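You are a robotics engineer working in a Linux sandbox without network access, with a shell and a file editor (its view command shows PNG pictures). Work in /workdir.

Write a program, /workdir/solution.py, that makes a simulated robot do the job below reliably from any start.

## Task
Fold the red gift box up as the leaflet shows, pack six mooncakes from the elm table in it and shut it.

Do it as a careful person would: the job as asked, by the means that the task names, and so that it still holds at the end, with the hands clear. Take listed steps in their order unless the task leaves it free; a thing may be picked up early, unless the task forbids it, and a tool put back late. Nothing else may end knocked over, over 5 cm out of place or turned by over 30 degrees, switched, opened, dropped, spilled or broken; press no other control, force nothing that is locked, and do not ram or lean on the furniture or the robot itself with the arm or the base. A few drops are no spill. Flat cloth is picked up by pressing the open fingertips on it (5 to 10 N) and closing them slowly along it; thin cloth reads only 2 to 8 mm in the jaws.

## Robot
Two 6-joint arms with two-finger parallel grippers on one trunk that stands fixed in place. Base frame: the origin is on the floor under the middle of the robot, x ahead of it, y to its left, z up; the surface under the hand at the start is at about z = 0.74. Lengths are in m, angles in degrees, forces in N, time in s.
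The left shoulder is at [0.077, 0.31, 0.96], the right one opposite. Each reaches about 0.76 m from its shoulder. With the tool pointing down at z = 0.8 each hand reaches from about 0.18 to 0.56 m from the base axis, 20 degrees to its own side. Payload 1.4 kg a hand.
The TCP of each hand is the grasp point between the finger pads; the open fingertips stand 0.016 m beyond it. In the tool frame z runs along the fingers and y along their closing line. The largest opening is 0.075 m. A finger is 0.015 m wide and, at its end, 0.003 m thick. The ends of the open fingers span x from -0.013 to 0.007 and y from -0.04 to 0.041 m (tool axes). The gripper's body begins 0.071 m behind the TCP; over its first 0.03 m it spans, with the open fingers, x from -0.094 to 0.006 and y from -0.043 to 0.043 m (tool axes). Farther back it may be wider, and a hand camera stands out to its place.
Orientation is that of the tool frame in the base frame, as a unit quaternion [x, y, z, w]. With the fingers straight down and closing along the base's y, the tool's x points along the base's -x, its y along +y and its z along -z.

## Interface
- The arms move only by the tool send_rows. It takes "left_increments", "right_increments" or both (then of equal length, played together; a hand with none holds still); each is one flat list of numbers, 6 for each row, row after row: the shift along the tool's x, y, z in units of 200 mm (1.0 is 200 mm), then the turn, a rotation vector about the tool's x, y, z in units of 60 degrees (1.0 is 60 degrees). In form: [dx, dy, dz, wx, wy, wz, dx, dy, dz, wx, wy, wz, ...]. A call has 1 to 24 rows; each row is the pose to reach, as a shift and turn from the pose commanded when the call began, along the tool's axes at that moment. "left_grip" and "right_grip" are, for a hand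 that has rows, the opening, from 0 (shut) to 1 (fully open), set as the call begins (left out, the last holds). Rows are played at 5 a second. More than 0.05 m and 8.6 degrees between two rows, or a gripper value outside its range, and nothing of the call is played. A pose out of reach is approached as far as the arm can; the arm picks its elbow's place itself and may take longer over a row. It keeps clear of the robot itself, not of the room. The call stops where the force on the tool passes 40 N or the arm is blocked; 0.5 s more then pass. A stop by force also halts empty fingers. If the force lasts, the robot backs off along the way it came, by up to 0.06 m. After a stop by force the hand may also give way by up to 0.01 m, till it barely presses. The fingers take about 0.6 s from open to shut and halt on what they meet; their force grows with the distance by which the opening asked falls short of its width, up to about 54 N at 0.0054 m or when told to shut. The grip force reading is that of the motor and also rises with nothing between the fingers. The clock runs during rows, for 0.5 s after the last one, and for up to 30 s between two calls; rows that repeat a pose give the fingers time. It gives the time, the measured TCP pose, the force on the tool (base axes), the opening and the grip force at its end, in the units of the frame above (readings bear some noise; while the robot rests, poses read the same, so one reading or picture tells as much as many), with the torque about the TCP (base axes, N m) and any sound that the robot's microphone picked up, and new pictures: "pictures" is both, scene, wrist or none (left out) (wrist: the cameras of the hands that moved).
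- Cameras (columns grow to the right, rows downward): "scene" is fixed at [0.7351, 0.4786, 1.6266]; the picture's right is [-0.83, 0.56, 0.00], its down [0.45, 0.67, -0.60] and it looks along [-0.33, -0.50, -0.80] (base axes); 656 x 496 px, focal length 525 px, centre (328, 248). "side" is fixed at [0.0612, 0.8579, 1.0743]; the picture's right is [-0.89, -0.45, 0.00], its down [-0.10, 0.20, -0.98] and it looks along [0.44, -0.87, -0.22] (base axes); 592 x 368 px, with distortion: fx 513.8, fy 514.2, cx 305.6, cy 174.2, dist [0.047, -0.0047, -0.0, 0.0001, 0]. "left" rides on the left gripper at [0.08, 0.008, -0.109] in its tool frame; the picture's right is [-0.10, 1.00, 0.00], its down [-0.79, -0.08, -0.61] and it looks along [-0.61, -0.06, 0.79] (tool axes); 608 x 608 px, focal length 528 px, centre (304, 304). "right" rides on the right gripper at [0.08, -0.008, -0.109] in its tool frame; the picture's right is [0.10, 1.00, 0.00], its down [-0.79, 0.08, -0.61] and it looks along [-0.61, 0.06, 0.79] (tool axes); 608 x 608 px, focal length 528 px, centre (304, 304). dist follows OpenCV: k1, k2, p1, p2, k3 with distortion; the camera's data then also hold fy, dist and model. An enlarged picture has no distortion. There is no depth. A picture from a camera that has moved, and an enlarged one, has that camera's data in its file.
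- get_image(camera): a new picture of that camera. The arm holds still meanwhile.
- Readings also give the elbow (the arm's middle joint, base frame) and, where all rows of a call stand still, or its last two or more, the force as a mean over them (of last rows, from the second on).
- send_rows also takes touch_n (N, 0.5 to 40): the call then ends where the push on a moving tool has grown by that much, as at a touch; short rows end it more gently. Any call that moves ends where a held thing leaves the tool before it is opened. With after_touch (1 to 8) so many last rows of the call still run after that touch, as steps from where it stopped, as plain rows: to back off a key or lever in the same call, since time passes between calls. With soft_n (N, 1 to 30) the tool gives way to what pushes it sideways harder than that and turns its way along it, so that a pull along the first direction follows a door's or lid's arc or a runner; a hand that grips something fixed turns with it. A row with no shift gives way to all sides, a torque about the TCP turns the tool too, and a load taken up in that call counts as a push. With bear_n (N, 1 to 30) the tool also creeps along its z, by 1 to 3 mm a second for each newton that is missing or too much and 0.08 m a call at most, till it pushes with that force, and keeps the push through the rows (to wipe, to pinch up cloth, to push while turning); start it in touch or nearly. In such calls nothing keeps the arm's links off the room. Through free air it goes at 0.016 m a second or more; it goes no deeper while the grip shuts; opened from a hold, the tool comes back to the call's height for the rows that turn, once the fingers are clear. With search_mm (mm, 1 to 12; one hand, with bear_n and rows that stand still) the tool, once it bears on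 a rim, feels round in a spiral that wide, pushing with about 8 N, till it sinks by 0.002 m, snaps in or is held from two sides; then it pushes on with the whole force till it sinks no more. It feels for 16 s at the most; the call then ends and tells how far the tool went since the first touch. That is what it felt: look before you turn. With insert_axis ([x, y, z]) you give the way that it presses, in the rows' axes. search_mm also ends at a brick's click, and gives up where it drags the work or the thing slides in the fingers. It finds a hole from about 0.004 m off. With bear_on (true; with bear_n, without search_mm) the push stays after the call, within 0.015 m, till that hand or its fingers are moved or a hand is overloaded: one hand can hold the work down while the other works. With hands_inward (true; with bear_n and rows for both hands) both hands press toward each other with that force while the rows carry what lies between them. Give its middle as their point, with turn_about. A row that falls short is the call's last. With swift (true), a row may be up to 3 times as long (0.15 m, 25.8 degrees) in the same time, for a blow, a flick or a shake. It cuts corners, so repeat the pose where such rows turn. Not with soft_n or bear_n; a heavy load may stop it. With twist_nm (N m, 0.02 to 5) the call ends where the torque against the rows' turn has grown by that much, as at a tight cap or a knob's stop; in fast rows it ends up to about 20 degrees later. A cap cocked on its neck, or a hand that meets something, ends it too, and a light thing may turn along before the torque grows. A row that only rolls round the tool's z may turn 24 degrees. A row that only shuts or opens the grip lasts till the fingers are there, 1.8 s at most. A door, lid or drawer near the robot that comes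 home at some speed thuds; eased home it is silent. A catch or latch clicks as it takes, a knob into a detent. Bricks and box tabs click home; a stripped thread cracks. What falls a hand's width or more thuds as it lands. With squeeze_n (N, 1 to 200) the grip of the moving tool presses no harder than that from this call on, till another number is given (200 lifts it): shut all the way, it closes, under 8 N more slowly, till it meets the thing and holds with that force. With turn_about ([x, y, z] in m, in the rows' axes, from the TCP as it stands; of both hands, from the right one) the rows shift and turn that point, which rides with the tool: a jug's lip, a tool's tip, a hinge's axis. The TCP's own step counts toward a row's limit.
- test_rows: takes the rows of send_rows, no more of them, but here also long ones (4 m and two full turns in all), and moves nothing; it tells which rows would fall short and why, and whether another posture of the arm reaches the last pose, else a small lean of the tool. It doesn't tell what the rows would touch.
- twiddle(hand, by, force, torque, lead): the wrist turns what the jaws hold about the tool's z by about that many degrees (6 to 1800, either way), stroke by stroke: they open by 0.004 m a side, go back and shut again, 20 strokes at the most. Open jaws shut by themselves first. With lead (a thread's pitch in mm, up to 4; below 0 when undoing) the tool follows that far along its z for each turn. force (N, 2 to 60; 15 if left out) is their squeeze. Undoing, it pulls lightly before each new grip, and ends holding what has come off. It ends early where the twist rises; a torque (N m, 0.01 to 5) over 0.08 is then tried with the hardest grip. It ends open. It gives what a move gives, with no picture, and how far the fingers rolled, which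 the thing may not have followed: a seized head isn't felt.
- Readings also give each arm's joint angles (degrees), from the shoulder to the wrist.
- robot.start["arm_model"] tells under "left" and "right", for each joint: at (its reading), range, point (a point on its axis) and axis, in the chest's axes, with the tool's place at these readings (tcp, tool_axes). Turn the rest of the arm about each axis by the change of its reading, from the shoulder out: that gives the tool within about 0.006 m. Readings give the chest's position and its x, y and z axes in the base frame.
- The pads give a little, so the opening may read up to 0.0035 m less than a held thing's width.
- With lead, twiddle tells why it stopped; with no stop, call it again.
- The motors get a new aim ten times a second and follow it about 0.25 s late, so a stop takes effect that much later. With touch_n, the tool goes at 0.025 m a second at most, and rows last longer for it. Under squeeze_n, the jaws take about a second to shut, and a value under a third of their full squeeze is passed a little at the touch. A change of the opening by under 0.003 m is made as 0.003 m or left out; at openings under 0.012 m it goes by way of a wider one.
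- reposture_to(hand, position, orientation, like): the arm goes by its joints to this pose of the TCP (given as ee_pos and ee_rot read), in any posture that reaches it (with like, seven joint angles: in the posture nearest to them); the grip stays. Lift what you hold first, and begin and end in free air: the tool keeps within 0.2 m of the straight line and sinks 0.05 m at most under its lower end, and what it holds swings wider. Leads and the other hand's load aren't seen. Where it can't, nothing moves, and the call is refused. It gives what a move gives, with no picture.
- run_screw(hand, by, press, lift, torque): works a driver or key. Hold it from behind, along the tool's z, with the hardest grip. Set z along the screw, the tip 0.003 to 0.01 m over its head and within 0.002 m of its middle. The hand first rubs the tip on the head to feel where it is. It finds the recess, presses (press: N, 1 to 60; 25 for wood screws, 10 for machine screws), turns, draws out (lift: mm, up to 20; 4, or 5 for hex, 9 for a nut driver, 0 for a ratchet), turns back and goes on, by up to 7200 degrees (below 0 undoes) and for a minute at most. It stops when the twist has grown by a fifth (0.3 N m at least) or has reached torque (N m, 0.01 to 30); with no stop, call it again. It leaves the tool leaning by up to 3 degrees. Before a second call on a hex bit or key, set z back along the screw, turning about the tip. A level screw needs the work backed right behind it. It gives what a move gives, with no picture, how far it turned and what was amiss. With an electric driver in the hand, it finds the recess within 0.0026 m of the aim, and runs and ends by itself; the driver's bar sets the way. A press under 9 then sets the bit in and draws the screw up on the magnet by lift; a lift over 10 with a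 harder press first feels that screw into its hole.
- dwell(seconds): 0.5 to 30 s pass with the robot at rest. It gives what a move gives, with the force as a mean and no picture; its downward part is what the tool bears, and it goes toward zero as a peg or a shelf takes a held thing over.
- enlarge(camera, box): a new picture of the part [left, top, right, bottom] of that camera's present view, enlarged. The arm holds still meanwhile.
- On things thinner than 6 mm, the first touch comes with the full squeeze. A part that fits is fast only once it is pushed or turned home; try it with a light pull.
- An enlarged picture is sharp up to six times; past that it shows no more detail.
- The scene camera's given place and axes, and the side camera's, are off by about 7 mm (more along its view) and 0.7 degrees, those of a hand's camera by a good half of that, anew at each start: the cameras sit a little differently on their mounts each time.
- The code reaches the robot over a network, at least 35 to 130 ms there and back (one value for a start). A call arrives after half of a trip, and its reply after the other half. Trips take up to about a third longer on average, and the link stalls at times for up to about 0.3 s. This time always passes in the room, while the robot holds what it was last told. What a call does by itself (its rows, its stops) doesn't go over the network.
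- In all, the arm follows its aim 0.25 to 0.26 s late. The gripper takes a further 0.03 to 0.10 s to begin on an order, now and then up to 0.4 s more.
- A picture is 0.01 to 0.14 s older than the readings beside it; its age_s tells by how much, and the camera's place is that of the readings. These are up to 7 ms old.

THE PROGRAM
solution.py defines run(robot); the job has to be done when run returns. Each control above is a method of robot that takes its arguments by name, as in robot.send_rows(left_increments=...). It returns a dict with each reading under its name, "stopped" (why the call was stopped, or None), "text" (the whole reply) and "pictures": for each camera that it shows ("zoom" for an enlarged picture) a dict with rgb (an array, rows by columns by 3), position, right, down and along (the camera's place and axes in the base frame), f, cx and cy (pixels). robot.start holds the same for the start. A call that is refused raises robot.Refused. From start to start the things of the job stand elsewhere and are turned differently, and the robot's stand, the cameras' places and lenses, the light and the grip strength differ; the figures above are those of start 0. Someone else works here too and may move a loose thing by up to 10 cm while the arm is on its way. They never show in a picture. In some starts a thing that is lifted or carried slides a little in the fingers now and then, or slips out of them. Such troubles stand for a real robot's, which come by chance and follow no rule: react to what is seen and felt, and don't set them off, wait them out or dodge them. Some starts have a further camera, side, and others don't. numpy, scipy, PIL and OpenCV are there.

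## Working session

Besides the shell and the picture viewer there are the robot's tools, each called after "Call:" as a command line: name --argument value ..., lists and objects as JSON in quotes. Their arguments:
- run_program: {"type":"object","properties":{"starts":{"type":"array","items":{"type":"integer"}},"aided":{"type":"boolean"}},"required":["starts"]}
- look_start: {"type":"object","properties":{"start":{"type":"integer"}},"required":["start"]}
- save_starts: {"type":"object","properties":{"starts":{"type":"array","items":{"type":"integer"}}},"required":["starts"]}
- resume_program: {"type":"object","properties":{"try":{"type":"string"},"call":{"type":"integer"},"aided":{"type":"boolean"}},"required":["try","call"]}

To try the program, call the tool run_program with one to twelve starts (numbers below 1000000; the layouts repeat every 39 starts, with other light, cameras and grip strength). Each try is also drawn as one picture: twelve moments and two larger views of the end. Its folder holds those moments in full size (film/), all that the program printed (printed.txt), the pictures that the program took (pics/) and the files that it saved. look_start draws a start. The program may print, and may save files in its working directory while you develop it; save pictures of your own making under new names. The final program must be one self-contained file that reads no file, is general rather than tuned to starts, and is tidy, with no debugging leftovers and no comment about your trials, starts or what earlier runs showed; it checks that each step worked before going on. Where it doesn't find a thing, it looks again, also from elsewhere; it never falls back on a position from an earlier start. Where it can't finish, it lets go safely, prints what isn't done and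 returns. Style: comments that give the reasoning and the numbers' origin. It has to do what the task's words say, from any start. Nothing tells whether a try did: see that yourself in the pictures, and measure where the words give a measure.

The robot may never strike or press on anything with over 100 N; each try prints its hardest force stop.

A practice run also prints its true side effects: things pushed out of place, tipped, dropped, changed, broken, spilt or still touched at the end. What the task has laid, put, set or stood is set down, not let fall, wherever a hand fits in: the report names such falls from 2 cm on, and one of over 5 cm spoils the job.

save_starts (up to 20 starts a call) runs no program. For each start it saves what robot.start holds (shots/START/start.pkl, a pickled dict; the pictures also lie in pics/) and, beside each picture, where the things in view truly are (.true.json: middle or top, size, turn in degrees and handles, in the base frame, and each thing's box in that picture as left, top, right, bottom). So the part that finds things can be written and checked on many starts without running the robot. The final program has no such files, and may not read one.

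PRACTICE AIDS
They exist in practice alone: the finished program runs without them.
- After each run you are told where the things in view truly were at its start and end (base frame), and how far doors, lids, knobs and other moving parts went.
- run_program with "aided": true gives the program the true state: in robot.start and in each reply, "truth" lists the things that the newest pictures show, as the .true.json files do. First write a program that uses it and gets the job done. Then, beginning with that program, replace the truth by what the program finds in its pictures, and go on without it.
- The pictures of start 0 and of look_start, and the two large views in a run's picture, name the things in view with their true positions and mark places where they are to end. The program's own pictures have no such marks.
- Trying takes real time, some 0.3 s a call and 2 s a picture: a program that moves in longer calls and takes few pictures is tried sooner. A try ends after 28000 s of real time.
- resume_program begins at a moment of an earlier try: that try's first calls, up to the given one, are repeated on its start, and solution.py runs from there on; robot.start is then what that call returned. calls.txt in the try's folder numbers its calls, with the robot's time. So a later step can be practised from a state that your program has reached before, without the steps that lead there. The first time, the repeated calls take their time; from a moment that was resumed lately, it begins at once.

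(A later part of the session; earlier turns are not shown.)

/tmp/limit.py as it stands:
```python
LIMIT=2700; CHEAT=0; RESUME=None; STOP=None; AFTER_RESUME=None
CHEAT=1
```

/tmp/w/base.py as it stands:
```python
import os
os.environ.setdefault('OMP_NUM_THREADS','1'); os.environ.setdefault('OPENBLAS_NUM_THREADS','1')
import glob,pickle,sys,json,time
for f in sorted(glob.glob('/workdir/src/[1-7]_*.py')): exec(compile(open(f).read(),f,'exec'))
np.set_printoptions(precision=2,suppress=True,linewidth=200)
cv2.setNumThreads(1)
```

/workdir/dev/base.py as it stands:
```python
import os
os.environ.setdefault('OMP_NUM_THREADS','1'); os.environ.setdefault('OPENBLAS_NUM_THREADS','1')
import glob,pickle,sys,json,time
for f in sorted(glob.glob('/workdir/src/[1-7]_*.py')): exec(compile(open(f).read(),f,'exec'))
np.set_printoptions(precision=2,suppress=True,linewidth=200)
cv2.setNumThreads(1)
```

```bash
cd /workdir; cat src/4_sight.py
```

```text
# ------------------------------------------------------------------------------------------------
# Pictures. Redness, log(R B / G^2), is about 0.8 on the card's faces in any light, and within 0.15
# of zero on wood, on grey things and on the card's cut edges. Warmth, log(R / B), is about 0.5 on
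# wood, twice that on pastry, and about zero on the leaflet, the walls and the floor.

RED = 0.36
APEX = np.array([4.8, 2.0, 16.0]) * MM  # a shut finger's top as its camera sees it, in the tool frame
DIRECTIONS = 12


def sample(image, pixels):
    """An image's values at any array of pixels; zero outside it."""
    where = np.moveaxis(pixels, -1, 0)[::-1]
    return ndimage.map_coordinates(image, where, order=1, output=np.float32)


class View:
    """A picture with its pinhole model. Camera poses have x to the right, y down and z along."""

    def __init__(self, picture, hands, name):
        self.rgb, self.f = picture["rgb"], picture["f"]
        self.hands = [copy.copy(hand) for hand in hands.values()]
        self.hand = next((hand for hand in self.hands if hand.side == name), None)
        # Pixel centres lie at whole numbers in the array, at halves in the camera's data.
        self.centre = np.array([picture["cx"], picture["cy"]]) - 0.5
        self.size = np.array(self.rgb.shape[1::-1])
        axes = np.column_stack([picture[key] for key in ("right", "down", "along")])
        self.given = pose(Rotation.from_matrix(axes).as_matrix(), picture["position"])
        self.mount = inverse(self.hand.read) @ self.given if self.hand else None
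        r, g, b = np.log(cv2.GaussianBlur(self.rgb.astype(np.float32), (0, 0), 0.8) + 6).transpose(2, 0, 1)
        self.red, self.warm, self.bright = r + b - 2 * g, r - b, r
        self.free = np.ones(self.red.shape, np.uint8)

    def pixels(self, local):
        return self.f * local[..., :2] / np.maximum(local[..., 2:], 1e-3) + self.centre

    def project(self, camera, points):
        return self.pixels(apply(inverse(camera), points))

    def mask(self, camera, centres, radii):
        """Rule out the part of the picture that these balls cover."""
        local = apply(inverse(camera), centres)
        for (u, v), point, radius in zip(self.pixels(local), local, radii):
            if point[2] > max(radius, 0.5 * length(point)):
                cv2.circle(self.free, (int(u), int(v)), int(self.f * radius * length(point) / point[2] ** 2), 0, -1)

    def edge_distances(self):
        """For each direction of passing from red to not red, how far away the nearest such edge is."""
        red = (self.red > RED).astype(np.uint8)
        red = cv2.morphologyEx(red, cv2.MORPH_OPEN, np.ones((2, 2), np.uint8), anchor=(0, 0))
        edge = (red > cv2.erode(red, np.ones((3, 3), np.uint8))) & (self.free > 0)
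        dv, du = np.gradient(cv2.GaussianBlur(np.clip(self.red, 0, 2 * RED), (0, 0), 1.2))
        direction = np.arctan2(-dv[edge], -du[edge]) / (2 * np.pi) * DIRECTIONS
        maps = []
        for k in range(DIRECTIONS):
            others = np.ones_like(red)
            others[edge] = abs((direction - k + DIRECTIONS / 2) % DIRECTIONS - DIRECTIONS / 2) > 1
            maps.append(cv2.distanceTransform(others, cv2.DIST_L2, 3))
        return np.array(maps)

    def trace(self, points, tangents):
        """Pixels, outward normals, foreshortening and pixels a metre of edge points in the camera's frame."""
        pixels = self.pixels(points)
        scale = self.f / np.maximum(points[..., 2], 1e-3)
        way = (self.pixels(points + MM * tangents) - pixels) / (MM * scale[..., None])
        inside = (abs(pixels - self.size / 2) < self.size / 2 - 4).all(-1) & (points[..., 2] > 0.05)
        pixels = np.where(inside[..., None], pixels, 0)
        u, v = np.moveaxis(np.rint(pixels).astype(int), -1, 0)
        return pixels, unit(way[..., ::-1] * [-1, 1]), length(way) * inside * self.free[v, u], scale

    def agreement(self, points, tangents, tolerance):
        """How well each edge point is borne out (0 to 1), and its weight."""
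        pixels, normals, weight, scale = self.trace(points, tangents)
        u, v = np.moveaxis(np.rint(pixels).astype(int), -1, 0)
        k = np.rint(np.arctan2(normals[..., 1], normals[..., 0]) / (2 * np.pi) * DIRECTIONS).astype(int)
        miss = (self.edge_distances[k % DIRECTIONS, v, u] / (tolerance * scale + 1)) ** 2
        return np.maximum(1 - miss, 0), weight


def finger_apex(brightness, guess):
    """The pixel of a dark fingertip's top near a guess; None where it isn't clear."""
    u, v = np.rint(guess).astype(int)
    left, top = u - 60, v - 70
    patch = cv2.resize(brightness[top:v + 70, left:u + 60], None, fx=4, fy=4)
    dark, bright = np.percentile(patch[-80:], 8), np.percentile(patch[:80], 25)
    if bright < 1.3 * dark + 8:
        return None
    finger = cv2.morphologyEx((patch < (dark + bright) / 2).astype(np.uint8), cv2.MORPH_OPEN, np.ones((13, 13)))
    _, labels, stats, _ = cv2.connectedComponentsWithStats(finger)
    rows, columns = np.nonzero(labels == 1 + stats[1:, cv2.CC_STAT_AREA].argmax())
    first = rows.min()
    cap = (rows >= first + 16) & (rows < first + 32)
    if first == 0 or not 24 < cap.sum() / 16 < 80:
        return None
    # The cap's area gives its top more finely than its first row does.
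    height = np.count_nonzero(rows < first + 24) / (cap.sum() / 16)
    return np.array([left + (columns[cap].mean() + 0.5) / 4 - 0.5, top + (first + 24 - height) / 4 - 0.5])


def card_edges(eye, motions, pick):
    """Where an eye sees red end, for one or more shapes of the carton (its panels' motions).

    That is the rim of a face that looks at the eye, where the cut edge shows beside it or where no
    card lies behind. Gives points on the blank, in space, their tangents, and which of them show.
    """
    eyes = apply(inverse(motions), eye)
    own, out = motions[..., RIM_PANEL[pick], :, :], RIM_OUT[pick]
    sight = unit(eyes[..., RIM_PANEL[pick], :] - RIM_AT[pick])
    face = np.sign(sight[..., 2:])
    flat = RIM_AT[pick] + face * CARD / 2 * Z
    points, tangents = apply(own, flat), rotate(own, face * cross(Z, out))
    past = points + 2.5 * MM * unit(cross(tangents, eye - points))
    rays = (spread(inverse(motions), past[..., None, :, :]) - eyes[..., None, :]).astype(np.float32)
    share = (CARD / 2 - eyes[..., None, 2]).astype(np.float32) / (rays[..., 2] + 1e-9)
    hit = (beside(eyes[..., None, :].astype(np.float32) + share[..., None] * rays) < 0.5 * MM) & (share > 0)
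    hit &= np.arange(len(NAMES))[:, None] != RIM_PANEL[pick]
    striped = RIM_CUT[pick] & ((sight * out).sum(-1) > 0.45)
    hidden = (hit & (share < 1)).any(-2) | (abs(sight[..., 2]) < 0.1)
    return flat, points, tangents, ~hidden & (striped | ~hit.any(-2))


def hunt(score, guess, middle, span, count):
    """The best point of a range, by evenly spread tries that close in on the best finds."""
    pattern = 2 * (np.outer(np.arange(count), [0.6180340, 0.4142136, 0.7320508][:len(guess)]) % 1) - 1
    best = np.array([middle], float)
    for share, tolerance, tries in ((1, 0.012, count), (0.2, 0.006, count // 2), (0.06, 0.003, count // 3)):
        points = np.vstack([guess, best, np.resize(best, (tries, len(guess))) + share * pattern[:tries] * span])
        best = points[np.argsort(-score(points, tolerance))[:6]]
    return best[0]


class Belief:
    """One Gaussian over the arms' errors, the cameras' mounts, the box's pose and its creases (in radians)."""

    # Creases that are sought together, and the angles that they can have.
    GROUPS = ([{("side", s): (-5, 110)} for s in (NEAR, FAR)]
              + [{(ear, s): (-35, 115)} for ear in ("front ear", "back ear") for s in (NEAR, FAR)]
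              + [{"front": (-5, 95), "rim": (-5, 100), "inner": (-10, 115)}, {"back": (-5, 95), "lid": (-15, 100)}]
              + [{("wing", s): (-20, 115)} for s in (NEAR, FAR)] + [{"flap": (-20, 115)}])

    def __init__(self):
        # The task gives the cameras' errors; a joint's zero, sag and play add up to its 2 to 6 degrees.
        spreads = {"scene": [0.008, 0.008, 0.015, 0.012, 0.012, 0.012],
                   "box": [0.1, 0.1, 0.0003, 0.002, 0.002, 0.5], "folds": [0.004] * len(CREASES)}
        for side in SIDES:
            spreads[side, "zero"] = np.radians([1.0, 0.7, 0.7, 2.5, 2.5, 3.5])
            spreads[side, "sag"] = np.radians([0, 0.04, 0.05, 0.15, 0.15, 0])
            spreads[side, "play"] = np.radians([0.15, 0.2, 0.15, 0.2, 0.25, 0.25])
            spreads[side, "base"] = [0.005, 0.005, 0.002, 0.004, 0.006, 0]
            spreads[side, "mount"] = [0.004, 0.004, 0.008, 0.007, 0.007, 0.007]
        ends = np.cumsum([len(v) for v in spreads.values()])
        self.part = {key: np.arange(end - len(v), end) for (key, v), end in zip(spreads.items(), ends)}
        self.spread = np.concatenate(list(spreads.values())) + 1e-7
        self.x, self.P = np.zeros(ends[-1]), np.diag(self.spread ** 2)
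        self["box"] = [0.45, 0, TABLE, 0, 0, np.pi]
        for side in SIDES:
            self[side, "sag"] = np.radians([0, 0.04, 0.05, 0.12, 0.1, 0])

    def __getitem__(self, key):
        return self.x[self.part[key]]

    def __setitem__(self, key, value):
        self.x[self.part[key]] = value

    def renew(self, key, value):
        """Forget all about these unknowns but that they are near a value."""
        index = self.part[key]
        self.x[index] = value
        self.P[index, :] = self.P[:, index] = 0
        self.P[index, index] = self.spread[index] ** 2

    def loosen(self, way, angle):
        """The box may have moved by so much, and its creases by so many degrees."""
        index = np.r_[self.part["box"][[0, 1, 5]], self.part["folds"]]
        self.P[index, index] += np.square([way, way, way / 0.15] + [np.radians(angle)] * len(CREASES))

    @property
    def box(self):
        x, y, z, pitch, roll, yaw = self["box"]
        return nudge(np.array([x, y, z, pitch, roll, 0])) @ pose(turn(Z, np.degrees(yaw)))

    @box.setter
    def box(self, B):
        self["box"] = [*B[:2, 3], TABLE, 0, 0, np.radians(yaw_of(B))]

    @property
    def folds(self):
        return dict(zip(CREASES, np.degrees(self["folds"]).tolist()))

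    def expect(self, folds):
        self["folds"] = np.radians(list({**self.folds, **folds}.values()))

    def motions(self):
        return self.box @ fold(np.degrees(self["folds"]))

    def joint_errors(self, hand, q):
        """True minus read joint angles."""
        side = hand.side
        return np.degrees(self[side, "zero"] + self[side, "play"] + self[side, "sag"] * hand.chain.weight_torques(q))

    def camera(self, view):
        """A picture's true camera pose, and as twists (v, w) how each unknown moves it."""
        twists = np.zeros((len(self.x), 6))
        if view.hand:
            side, chain, q = view.hand.side, view.hand.chain, view.hand.q
            key = side, "mount"
            T, p, a = chain.forward(q + self.joint_errors(view.hand, q))
            T = nudge(self[side, "base"]) @ T @ view.mount @ nudge(self[key])
            twists[self.part[side, "base"]] = np.eye(6)
            for name, gain in (("zero", 1), ("play", 1), ("sag", chain.weight_torques(q)[:, None])):
                twists[self.part[side, name]] = gain * np.hstack([cross(p, a), a])
        else:
            key, T = "scene", view.given @ nudge(self["scene"])
        axes = T[:3, :3].T
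        twists[self.part[key]] = np.block([[axes, 0 * axes], [cross(T[:3, 3], axes), axes]])
        return T, twists

    def admit(self, view):
        """Mask the arms out of a new picture. A hand's camera has moved, so its play is new."""
        if view.hand:
            self.renew((view.hand.side, "play"), 0)
        camera = self.camera(view)[0]
        for hand in view.hands:
            centres = body_centres(hand.chain, hand.q + self.joint_errors(hand, hand.q), hand.width)
            centres = apply(nudge(self[hand.side, "base"]), centres)
            if hand is view.hand:
                count = 2 * len(FINGER)
                view.mask(camera, centres[:count], RADII[:count] + 4 * MM)
                view.free[int(view.project(view.mount, [0.012, 0, -0.045])[1]):] = 0  # the palm
            else:
                view.mask(camera, centres, RADII + 14 * MM)
        return view

    def solve(self, measure, prior, rounds):
        """Gauss-Newton from the present mean; measure() gives weighted residuals and slopes."""
        scale = np.outer(self.spread, self.spread)
        information = np.linalg.inv(self.P / scale)
        for _ in range(rounds):
            r, J = measure()
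            J = J * self.spread
            H = information + J.T @ J
            self.x = self.x - self.spread * np.linalg.solve(H, J.T @ r + information @ ((self.x - prior) / self.spread))
        return np.linalg.inv(H) * scale

    def see_fingertips(self, views):
        """Tie a hand's camera to its open fingers, which stand out in the mean of several pictures."""
        view, brightness = views[0], np.mean([np.exp(view.bright) for view in views], 0)
        key = view.hand.side, "mount"
        tips = np.array([APEX * [1, s, 1] + s * view.hand.width / 2 * Y for s in (1, -1)])
        found = [finger_apex(brightness, p) for p in view.project(view.mount, tips)]
        if found[0] is None or found[1] is None:
            return False

        def residuals(six):
            return (view.project(view.mount @ nudge(six), tips) - found).ravel() / 0.6

        def measure():
            r, J = residuals(self[key]), np.zeros((4, len(self.x)))
            J[:, self.part[key]] = np.transpose([residuals(self[key] + 1e-6 * e) - r for e in np.eye(6)]) / 1e-6
            return r, J

        prior = self.x.copy()
        P = self.solve(measure, prior, 3)
        fits = abs(residuals(self[key])).max() < 2.5
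        self.x, self.P = (self.x, P) if fits else (prior, self.P)
        return fits

    def slopes(self, view, flat, panels, normals):
        """Pixels of points of the blank, and how each unknown moves them along image normals."""
        camera, twists = self.camera(view)
        motions = self.motions()
        points = apply(motions[panels], flat)
        local = apply(inverse(camera), points)
        pull = np.hstack([normals, -(normals * local[:, :2]).sum(1, keepdims=True) / local[:, 2:]])
        pull = (pull * view.f / local[:, 2:]) @ camera[:3, :3].T
        wrench = np.hstack([pull, cross(points, pull)])
        J = -wrench @ twists.T
        J[:, self.part["box"]] = np.hstack([pull, cross(points - self.box[:3, 3], pull)])
        axes = rotate(motions[1:], [PANELS[name][2] for name in CREASES])
        pivots = apply(motions[1:], [PANELS[name][1] for name in CREASES])
        J[:, self.part["folds"]] = wrench @ np.hstack([cross(pivots, axes), axes]).T * CARRIES[:, panels].T
        return view.pixels(local), J

    def refine(self, views, reaches=(0.005, 0.003, 0.002), first=None):
        """Fit all unknowns to the edges nearest to the expected ones (as if the box stood at `first`)."""
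        prior = self.x.copy()
        for reach in reaches:
            motions = self.motions() if first is None else first @ inverse(self.box) @ self.motions()
            first, matches = None, []
            for view in views:
                camera = self.camera(view)[0]
                flat, points, tangents, shown = card_edges(camera[:3, 3], motions, slice(None))
                pixels, normals, weight, scale = view.trace(apply(inverse(camera), points), tangents @ camera[:3, :3])
                use = np.flatnonzero(shown & (weight > 0.3))
                steps = np.outer(reach * scale[use] + 1, np.linspace(-1, 1, 25))
                line = pixels[use, None] + steps[..., None] * normals[use, None]
                over, free = sample(view.red, line) - RED, sample(view.free, line) > 0.99
                a, b = over[:, :-1], over[:, 1:]
                offsets = steps[:, :-1] + np.diff(steps) * a / np.maximum(a - b, 1e-6)
                offsets = np.where((a > 0) & (b <= 0) & free[:, :-1] & free[:, 1:], offsets, np.inf)
                offset = offsets[np.arange(len(use)), abs(offsets).argmin(1)]
                use, offset = use[np.isfinite(offset)], offset[np.isfinite(offset)]
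                matches.append((view, flat[use], RIM_PANEL[use], normals[use],
                                pixels[use] + offset[:, None] * normals[use], scale[use]))

            def measure():
                rows = []
                for view, flat, panels, normals, found, scale in matches:
                    pixels, J = self.slopes(view, flat, panels, normals)
                    r = ((pixels - found) * normals).sum(1)
                    # Neighbouring points err alike, so each counts for little; far-off ones for less.
                    noise = (1 + 0.4 * reach * scale) * np.sqrt(1 + (r / (0.3 + 0.3 * reach * scale)) ** 2)
                    rows.append(np.column_stack([r, J]) / noise[:, None])
                rows = np.vstack(rows)
                return rows[:, 0], rows[:, 1:]

            P = self.solve(measure, prior, 3)
        self.P = P

    def support(self, views, tolerance=0.003):
        """For each panel, the number of its edge points that are seen and that should be."""
        seen, due = np.zeros((2, len(NAMES)))
        for view in views:
            camera = self.camera(view)[0]
            _, points, tangents, shown = card_edges(camera[:3, 3], self.motions(), slice(None))
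            value, weight = view.agreement(apply(inverse(camera), points), tangents @ camera[:3, :3], tolerance)
            seen += np.bincount(RIM_PANEL, shown * weight * value, len(NAMES))
            due += np.bincount(RIM_PANEL, shown * weight, len(NAMES))
        return seen, due

    def seek_box(self, views, way, angle, count):
        """The best pose for the box as it is folded, up to so far from the expected one."""
        sets = []
        for view in views:
            camera = self.camera(view)[0]
            _, points, tangents, shown = card_edges(camera[:3, 3], self.motions(), slice(None, None, 2))
            sets.append((view, inverse(camera), apply(inverse(self.box), points[shown]), tangents[shown] @ self.box[:3, :3]))
        guess = np.array([*self.box[:2, 3], yaw_of(self.box)])

        def score(tries, tolerance):
            total = -0.02 * length((tries - guess) / [0.001, 0.001, 0.4]) * (way < 0.05)
            for (view, back, points, tangents), part in itertools.product(sets, range(0, len(tries), 1000)):
                T = back @ on_table(*tries[part:part + 1000].T)
                value, weight = view.agreement(spread(T, points), tangents @ T[:, :3, :3].swapaxes(1, 2),
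                                               tolerance * np.clip(way / 0.06, 0.7, 1.7))
                total[part:part + 1000] += ((value - 0.25) * weight).sum(1)
            return total

        return on_table(*hunt(score, guess, guess, [way, way, angle], count))

    def discover(self, views):
        """Find the flat blank, in whichever picture shows it best and however it is turned."""
        finds = []
        for view, yaw in itertools.product(views, (180, 240, 120, 0, 60, 300)):
            self.box = on_table(0.45, 0.0, yaw)
            self.box = self.seek_box([view], 0.2, 32, 3000)
            seen, due = (n.sum() for n in self.support([view], 0.006))
            finds.append((seen / (due + 40), self.box))
            if finds[-1][0] > 0.7:
                break
        share, self.box = max(finds, key=lambda find: find[0])
        return share

    def seek_folds(self, views, group):
        """The best angles for a group of creases; it takes some evidence to leave the expected ones."""
        which = [CREASES.index(name) for name in group]
        pick = np.flatnonzero(CARRIES[which].any(0)[RIM_PANEL])[::2 if len(which) > 1 else 1]
        angles, cameras = np.degrees(self["folds"]), [self.camera(view)[0] for view in views]

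        def score(tries, tolerance):
            shapes = np.tile(angles, (len(tries), 1))
            shapes[:, which] = tries
            motions, total = self.box @ fold(shapes), -np.minimum(length(tries - angles[which]), 30) / 15
            for view, camera in zip(views, cameras):
                _, points, tangents, shown = card_edges(camera[:3, 3], motions, pick)
                value, weight = view.agreement(apply(inverse(camera), points), tangents @ camera[:3, :3],
                                               tolerance * (0.5 if len(which) == 1 else 1))
                total += ((value - 0.4) * weight * shown).sum(1)
            return total

        limits = np.array(list(group.values()))
        best = hunt(score, angles[which], limits.mean(1), np.ptp(limits, axis=1) / 2, 40 if len(which) == 1 else 300)
        self.expect(dict(zip(group, best)))

    def follow(self, views):
        """Find the box and its creases again; gives the share of its edges that the pictures bear out."""
        best = None
        expected = self.x.copy(), self.P.copy()
        for way, angle, count in ((0.02, 8, 600), (0.13, 40, 8000)):
            self.x, self.P = (a.copy() for a in expected)
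            self.box = self.seek_box(views, way, angle, count)
            for _ in range(2):
                for group in self.GROUPS:
                    seen, due = (n[[NAMES.index(name) for name in group]] for n in self.support(views))
                    if np.any(seen < 0.75 * due - 1) or due.sum() < 8:
                        self.seek_folds(views, group)
                before = self.x.copy()
                self.P = expected[1].copy()
                self.loosen(0.02, 6)
                self.refine(views)
                if abs(self.x - before)[self.part["box"][:2]].max() < 0.002:
                    break
            seen, due = self.support(views)
            share = seen.sum() / (due.sum() + 10)
            if best is None or share > best[0]:
                best = share, self.x, self.P
            if share > 0.55:
                break
        share, self.x, self.P = best
        return share

    def adjust(self, view, way):
        """Learn from one picture whose camera may be off by so much; gives edge points seen and due."""
        before = self.x.copy(), self.P.copy()
        self.refine([view], (0.008, 0.004, 0.003, 0.002), self.seek_box([view], way, way * 200, int(way * 50000)))
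        seen, due = (n.sum() for n in self.support([view]))
        if seen < 0.62 * due:
            self.x, self.P = before
        return seen, due


# ------------------------------------------------------------------------------------------------
# The table from above: pictures are laid onto a level grid of cells.

CELL = 2 * MM
CELLS = np.stack(np.meshgrid(np.arange(0.1, 0.8, CELL), np.arange(-0.64, 0.52, CELL), indexing="ij"), -1)


def from_above(belief, view, height):
    """For each cell at a height: whether the picture shows it, its warmth over the wood's, and its redness."""
    pixels = view.project(belief.camera(view)[0], np.dstack([CELLS, np.full(CELLS.shape[:2], height)]))
    pixels = np.clip(pixels, -9, 9999).astype(np.float32)
    free, warm, red = (cv2.remap(image, pixels, None, cv2.INTER_LINEAR) for image in (view.free, view.warm, view.red))
    wood = view.warm[(view.red < 0.05) & (view.warm > 0.25) & (view.free > 0)]
    return free > 0, warm - (np.median(wood) if len(wood) > 500 else 0.55), red


def disc_mean(image, radius):
    reach = np.arange(-int(radius / CELL), int(radius / CELL) + 1) * CELL
    disc = (np.hypot(*np.meshgrid(reach, reach)) <= radius).astype(np.float32)
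    return cv2.filter2D(image.astype(np.float32), -1, disc / disc.sum())


def find_cakes(free, warm, red):
    """Round patches of a cake's size that are warmer than the wood and whose warmth varies with the pattern."""
    pastry = free & (warm > 0.17) & (red < RED)
    inner, outer = disc_mean(pastry, 22 * MM), disc_mean(pastry, 44 * MM)
    mottled = disc_mean(abs(warm - cv2.GaussianBlur(warm, (0, 0), 3)) * pastry, 22 * MM)
    likeness = cv2.GaussianBlur(inner - 0.5 * outer, (0, 0), 1)
    peaks = ((likeness == ndimage.maximum_filter(likeness, 17)) & (inner > 0.72) & (inner - outer > 0.25)
             & (mottled > 0.045) & (disc_mean(free, 28 * MM) > 0.95))
    cakes, points = [], CELLS[pastry]
    for cake in CELLS[peaks]:
        # Seen aslant a cake is an oblong, whose middle is the cake's at half its height.
        for _ in range(3):
            cake = points[length(points - cake) < 32 * MM].mean(0)
        if all(length(cake - other) > 35 * MM for other in cakes):
            cakes.append(cake)
    return cakes


def cell_of(point):
    return tuple(np.clip(np.rint((point[:2] - CELLS[0, 0]) / CELL).astype(int), 0, np.array(CELLS.shape[:2]) - 1))


def in_tray(point):
    return abs(point[0]) < 95 * MM and abs(point[1]) < 72 * MM


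class Room:
    """The table's near edge, its right end (a wall stands there), the leaflet, and the cakes.

    Loose cakes are kept in the base frame and packed ones in the box frame, by the middles of their tops.
    """

    NARROWEST = -0.43  # the right arm's foot needs so much room, so the wall is no nearer

    def __init__(self):
        self.edge, self.end, self.leaflet = 0.15, self.NARROWEST, np.array([[1.0, 0, TABLE]])
        self.loose, self.packed = [], []

    def all_cakes(self, box):
        return np.reshape(self.loose + [apply(box, cake) for cake in self.packed], (-1, 3))

    def margin(self, centres):
        """For each pose of an arm, its margin from the wall with its sill and from the leaflet."""
        centres, radii = centres[:, COARSE], RADII[COARSE]
        wall = centres[..., 1] - self.end - 0.015 * (centres[..., 2] > 0.95)
        leaflet = cdist(centres.reshape(-1, 3), self.leaflet).min(1).reshape(wall.shape) - 0.005
        return (np.minimum(wall, leaflet) - radii).min(1) / 0.02

    def survey(self, belief, views):
        """Nothing makes a cell look like the table but the table, so one picture's word is enough."""
        seen = table = np.zeros(CELLS.shape[:2], bool)
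        for view in views:
            free, warm, _ = from_above(belief, view, TABLE)
            seen, table = seen | free, table | (free & (warm > -0.25))
        (x, y), (box_x, box_y) = np.moveaxis(CELLS, -1, 0), belief.box[:2, 3]

        def border(values, where, start):
            """Coming from a start on the table, the last value at which the table shows."""
            lines = np.unique(values[where & (values <= start)])[::-2]
            shown = np.array([table[line].sum() > 0.5 * seen[line].sum() > 5
                              for line in (where & (values == value) for value in lines)])
            return lines[ndimage.binary_opening(shown, np.ones(6))].min(initial=start)

        self.edge = border(x, abs(y - box_y) < 0.25, box_x)
        self.end = min(border(y, abs(x - self.edge - 0.15) < 0.12, box_y), self.NARROWEST)
        standing = disc_mean(seen & ~table & (x > self.edge + 0.25) & (y > self.end + 0.04), 14 * MM) > 0.9
        standing = disc_mean(standing, 12 * MM) > 0.001
        # The leaflet leans back from its foot, and rises by less than 1.5 in 1.
        depth = np.cumsum(standing, 0) * CELL
        face = np.dstack([CELLS, TABLE + 1.5 * depth])[::5, ::7][(standing & (depth < 0.13))[::5, ::7]]
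        self.leaflet = face if len(face) else self.leaflet

    def notice(self, belief, view):
        """Cakes in a picture replace those known near them; those where it shows bare wood are gone."""
        free, warm, red = from_above(belief, view, TABLE + CAKE_HEIGHT / 2)
        bare = disc_mean(free & (abs(warm) < 0.17) & (red < RED / 2), 22 * MM) > 0.9
        found = [np.append(cake, TABLE + CAKE_HEIGHT) for cake in find_cakes(free, warm, red)]
        found = [cake for cake in found if cake[0] > self.edge + 0.015 and self.end < cake[1] < 0.42
                 and not in_tray(apply(inverse(belief.box), cake))]
        self.loose = found + [cake for cake in self.loose if not bare[cell_of(cake)]
                              and all(length(cake - new) > 40 * MM for new in found)]
        return found
```

```bash
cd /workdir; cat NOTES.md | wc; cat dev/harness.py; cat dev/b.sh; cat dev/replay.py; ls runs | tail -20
```

```text
     68    2246   12947
# ---- dev harness (appended after src). Needs LIMIT, CHEAT, RESUME, STOP from /tmp/limit.py
import pickle, time, os, traceback, sys
np.set_printoptions(precision=1,suppress=True,linewidth=220)
TRUE={'front wall':'front','wall top':'rim','inner wall':'inner','back wall':'back','lid':'lid','lid flap':'flap'}
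for _w,_s in (('right',NEAR),('left',FAR)):
    for _a,_b in (('side','side'),('front ear','front ear'),('back ear','back ear'),('lid wing','wing')): TRUE[_w+' '+_a]=(_b,_s)
def sn(n): return n.replace('cake ','c') if isinstance(n,str) else ''.join(w[0] for w in n[0].split())+'NF'[n[1]<0]
AB={n:(n[:2] if isinstance(n,str) else sn(n)) for n in CREASES}
class Dv: n=0; t=0; now={}; fresh={}; box=None; tilt=0; cakes=[]; views=[]; t0=time.time(); shown={}; task=''; steps=0
_out=open('out.txt','w'); _log=open('calls.log','w')
def say(*a):
    s=' '.join(map(str,a)).replace('np.float64','')
    print(s,file=_out,flush=True); print('## '+s,file=_log,flush=True)
_print=print
def take_truth(r):
    Dv.fresh={}
    for t in r.get('truth') or []:
        if t['name']=='red gift box': Dv.box=on_table(*t['centre'][:2],t['yaw']); Dv.tilt=t.get('tilt',0)
        if 'now' in t and t['name'][13:] in TRUE: Dv.fresh[TRUE[t['name'][13:]]]=t['now']
    Dv.now.update(Dv.fresh)
    if r.get('truth'): Dv.cakes=[t['centre'] for t in r['truth'] if t['name']=='mooncake']
def fs(f): return ' '.join('%s%.0f'%(AB[n],f[n]) for n in CREASES if abs(f.get(n,0))>1.5)
_call=Cell.call
def call(c,name,**a):
    Dv.n+=1
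    try: r=_call(c,name,**a)
    except Trouble as e: say('   REFUSED',Dv.n,e); raise
    Dv.t=r.get('time',Dv.t); take_truth(r); Dv.last=r
    if name=='send_rows':
        L=[]
        for s in SIDES:
            if s+'_increments' in a:
                T=c.tip(s); L.append('%s[%d] %s w%.0f F%s'%(s[0],len(a[s+'_increments'])//6,(T[:3,3]*1000).round(),c.hands[s].width*1000,(np.array(r[s+'_ft_force'])@c.belief.box[:3,:3]).round()))
        ch={n:v for n,v in Dv.fresh.items() if abs(v-Dv.shown.get(n,0))>1.5}; Dv.shown.update(ch)
        bx=''
        if Dv.box is not None:
            D=inverse(c.belief.box)@Dv.box; bx='B(%.0f,%.0f,%.0f%s)'%(D[0,3]*1000,D[1,3]*1000,yaw_of(D),' t%d'%Dv.tilt if Dv.tilt else '')
        print(Dv.n,'%.0f'%Dv.t,*L,bx,' '.join('%s%.0f'%(AB[n],v) for n,v in ch.items()),r['stopped'] or '',r.get('heard') or '',file=_log,flush=True)
        short=[v for k,v in r.items() if 'out of reach' in k]
        if r['stopped'] or short or r.get('heard'): say('   call',Dv.n,(r['stopped'] or '')[:110],str(short)[:170] if short else '',r.get('heard') or '')
    else: print(Dv.n,'%.0f'%Dv.t,name,a if name!='enlarge' else '',fs(Dv.fresh) if name=='dwell' else '',file=_log,flush=True)
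    return r
Cell.call=call
_vinit=View.__init__
def vinit(v,picture,hands,name):
    _vinit(v,picture,hands,name); v.raw=dict(call=Dv.n,name=name,picture={k:x for k,x in picture.items() if k!='rgb'},hands={s:dict(read=h.read,q=h.q,width=h.width) for s,h in hands.items()},truth=dict(box=Dv.box,fresh=dict(Dv.fresh),now=dict(Dv.now),cakes=Dv.cakes))
    Dv.views.append(v)
View.__init__=vinit
def record(kind,c,before):
    os.makedirs('rec',exist_ok=True)
    pickle.dump(dict(kind=kind,task=Dv.task,before=before,after=(c.belief.x,c.belief.P),room=dict(vars(c.room)),start=Dv.start,views=[dict(v.raw,png=cv2.imencode('.png',v.rgb,[cv2.IMWRITE_PNG_COMPRESSION,1])[1]) for v in Dv.views]),open('rec/%04d_%s.pkl'%(Dv.n,kind),'wb')); Dv.views=[]
def compare(c,fresh):
    if Dv.box is None: return '',False
    D=inverse(Dv.box)@c.belief.box; f=c.belief.folds
    bad={n:f[n]-v for n,v in fresh.items() if abs(f[n]-v)>4}
    return 'err(%.0f,%.0f,%.1f) '%(D[0,3]*1000,D[1,3]*1000,yaw_of(D))+' '.join('%s%+.0f'%(AB[n],v) for n,v in bad.items()), length(D[:2,3])>.02 or abs(yaw_of(D))>5 or any(abs(v)>12 for v in bad.values())
def checkpoint(c):
    os.makedirs('cp',exist_ok=True)
    pickle.dump(dict(n=Dv.n,x=c.belief.x,P=c.belief.P,room=dict(vars(c.room)),hands={s:{k:v for k,v in vars(h).items() if k!='chain'} for s,h in c.hands.items()},
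        rest={k:v for k,v in vars(c).items() if k not in ('robot','hands','belief','room','scene')},start=Dv.start,scene=Dv.scene,now=Dv.now),open('cp/%d.pkl'%Dv.n,'wb'))
def watched(name):
    f=getattr(Cell,name)
    def g(c,*a,**k):
        before=c.belief.x.copy(),c.belief.P.copy(); Dv.views=[]; t=time.process_time(); err=None
        try: res=f(c,*a,**k)
        except Trouble as e: err=e
        fresh={}
        for v in Dv.views: fresh.update(v.raw['truth']['fresh'])
        nv=len(Dv.views); record(name,c,before); text,bad=compare(c,fresh)
        if name!='glance' and Dv.box is not None:
            stale={n:v for n,v in Dv.now.items() if n not in fresh and abs(c.belief.folds[n]-v)>12}
            if stale: text+=' STALE? '+' '.join('%s=%.0f'%(AB[n],c.belief.folds[n]) for n in stale); bad=True; fresh.update(stale)
        if name=='glance':
            print('## glance',a,text,err or '',file=_log,flush=True)
        else:
            say('  %s@%d t=%.0f v%d %.1fs'%(name,Dv.n,Dv.t,nv,time.process_time()-t),'B(%.3f,%.3f,%.0f)'%(*c.belief.box[:2,3],yaw_of(c.belief.box)%360),fs(Dv.now if Dv.box is not None else c.belief.folds),'|',text,'VISION FAIL' if bad or err else '', 'cakes %d+%d'%(len(c.room.loose),len(c.room.packed)))
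            if CHEAT and (bad or err) and Dv.box is not None:
                c.belief.box=Dv.box; c.belief.expect(fresh); err=None; res=None
            if not err: checkpoint(c)
        if err: raise err
        return res
    setattr(Cell,name,g)
for _n in ('look','glance','calibrate'): watched(_n)
def _subs(c):
    for s in c.__subclasses__(): yield s; yield from _subs(s)
def _wrapdo(C):
    f=C.__dict__['do']
    def do(s,way,aid):
        Dv.task=s.name; w=way if isinstance(way,Way) else way[1]
        if STOP and STOP(s,Dv): say('STOP before',s.name); raise SystemExit
        Dv.steps+=1
        say('%s@%d'%(sn(s.name),Dv.n),'%.2f'%getattr(s,'planned',9),w.side,w.how,aid.how if aid else '',('-> (%.2f,%.2f,%.0f)'%(*s.goal[:2,3],yaw_of(s.goal)%360)) if hasattr(s,'goal') else '','[real %.0f cpu %.0f]'%(time.time()-Dv.t0,time.process_time()))
        try: return f(s,way,aid)
        except Trouble as e: say('  TROUBLE@%d'%Dv.n,str(e)[:160],'in',[fr.name+':%d'%fr.lineno for fr in traceback.extract_tb(e.__traceback__)][1:4]); raise
    C.do=do
def _wrapplan(C):
    f=C.__dict__['plan']
    def plan(s,box,*a,**k):
        r=f(s,box,*a,**k)
        if np.allclose(box,s.cell.belief.box): s.planned=r[0]
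        return r
    C.plan=plan
for _C in [Task]+list(_subs(Task)):
    if 'do' in _C.__dict__: _wrapdo(_C)
    if 'plan' in _C.__dict__: _wrapplan(_C)
_init=Cell.__init__
def cinit(c,robot):
    if not RESUME:
        Dv.start={k:v for k,v in robot.start.items() if k not in ('pictures','truth','text')}; Dv.scene=robot.start['pictures']['scene']; take_truth(robot.start)
        return _init(c,robot)
    cp=pickle.load(open(RESUME,'rb')); Dv.n,Dv.start,Dv.scene,Dv.now=cp['n'],cp['start'],cp['scene'],cp['now']; start=cp['start']; c.robot=robot
    chest=pose(np.transpose(start["chest axes"]),start["chest position"])
    c.hands={s:Hand(s,Chain(start["arm_model"][s],chest),start) for s in SIDES}
    for s in SIDES: vars(c.hands[s]).update(cp['hands'][s])
    c.belief,c.room=Belief(),Room(); c.belief.x,c.belief.P=cp['x'],cp['P']; vars(c.room).update(cp['room']); vars(c).update(cp['rest']); c.scene=View(cp['scene'],c.hands,'scene')
    Cell.calibrate=lambda c:None
    if AFTER_RESUME: AFTER_RESUME(c)
Cell.__init__=cinit
_run=run
def run(robot):
    try: _run(robot); say('END')
    except SystemExit: pass
    except Exception: say(traceback.format_exc()); raise
    finally: say('[sim %.0f calls %d real %.0f cpu %.0f rss %d]'%(Dv.t,Dv.n,time.time()-Dv.t0,time.process_time(),__import__('resource').getrusage(0).ru_maxrss//1024))
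#!/bin/bash
# dev build: b.sh LIMIT [python assignments...]   e.g. b.sh 3000 'CHEAT=1' 'RESUME="/workdir/runs/x/cp/50.pkl"' 'STOP=lambda s,d:d.steps>=2'
cd /workdir; { echo "LIMIT=$1; CHEAT=0; RESUME=None; STOP=None; AFTER_RESUME=None"; shift; for a in "$@"; do echo "$a"; done; } > /tmp/limit.py
dev/mk.sh src/[1-7]_*.py /tmp/limit.py dev/dog.py dev/harness.py
exec(open('/workdir/dev/base.py').read())
def sn(n): return n if isinstance(n,str) else ''.join(w[0] for w in n[0].split())+'NF'[n[1]<0]
AB={n:(n[:2] if isinstance(n,str) else sn(n)) for n in CREASES}
def fs(f): return ' '.join('%s%.0f'%(AB[n],f[n]) for n in CREASES if abs(f.get(n,0))>1.5)
def load(path):
    d=pickle.load(open(path,'rb')); start=d['start']; chest=pose(np.transpose(start["chest axes"]),start["chest position"])
    ch={s:Chain(start['arm_model'][s],chest) for s in SIDES}; views=[]
    for r in d['views']:
        hands={s:Hand(s,ch[s],start) for s in SIDES}
        for s in SIDES: vars(hands[s]).update(r['hands'][s])
        v=View(dict(r['picture'],rgb=cv2.imdecode(r['png'],1)),hands,r['name']); v.raw=r; views.append(v)
    def belief(k):
        b=Belief(); b.x,b.P=(a.copy() for a in d[k]); return b
    room=Room(); vars(room).update(d['room'])
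    return d,views,belief('before'),belief('after'),room
def draw(b,v,scale=1,room=None,crop=False):
    img=cv2.resize(v.rgb[...,::-1],None,fx=scale,fy=scale); cam=b.camera(v)[0]
    m=cv2.resize(v.free,None,fx=scale,fy=scale,interpolation=cv2.INTER_NEAREST)==0; img[m]=(img[m]*.7+np.array([60,0,0])).astype(np.uint8)
    _,pts,tg,shown=card_edges(cam[:3,3],b.motions(),slice(None))
    val,w=v.agreement(apply(inverse(cam),pts),tg@cam[:3,:3],.003)
    for p,s,a,ww in zip(v.project(cam,pts),shown,val,w):
        if s and ww>0 and abs(p).max()<2000: cv2.circle(img,tuple(((p+.5)*scale-.5).round().astype(int).tolist()),2,(0,255,0) if a>.4 else (255,255,0),-1)
    if room:
        for c in room.all_cakes(b.box):
            p=v.project(cam,c)
            if abs(p).max()<2000: cv2.drawMarker(img,tuple((p*scale).astype(int).tolist()),(255,0,255),cv2.MARKER_CROSS,14,2)
    return img
def sheet(imgs,name,cols=3,size=600):
    imgs=[cv2.resize(i,None,fx=size/max(i.shape[:2]),fy=size/max(i.shape[:2]),interpolation=cv2.INTER_AREA) for i in imgs]
    imgs=[np.pad(i,((0,size-i.shape[0]),(0,size-i.shape[1]),(0,0))) for i in imgs]; imgs+=[0*imgs[0]]*(-len(imgs)%cols)
    cv2.imwrite('/workdir/view/'+name,np.vstack([np.hstack(imgs[k:k+cols]) for k in range(0,len(imgs),cols)]))
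def find(run,n): return glob.glob('/workdir/runs/%s/rec/%04d_*'%(run,int(n)))[0]
if __name__=='__main__':
    imgs=[]
    for n in sys.argv[2:]:
        d,views,b0,b1,room=load(find(sys.argv[1],n)); print(n,d['task'],'before',fs(b0.folds),'\n after',fs(b1.folds),'\n truth',fs(views[-1].raw['truth']['now']))
        for v in views:
            x=b1.x.copy(),b1.P.copy(); b1.admit(v); b1.x,b1.P=x
            imgs.append(draw(b1,v,1,room))
    sheet(imgs,'a.png',min(3,len(imgs)))
088_start35
088_start36
088_start37
088_start4
089_start32
090_start32
091_start23
091_start3
091_start30
091_start32
091_start35
091_start4
092_start0
092_start12
092_start18
092_start23
092_start30
092_start32
092_start35
092_start7
```

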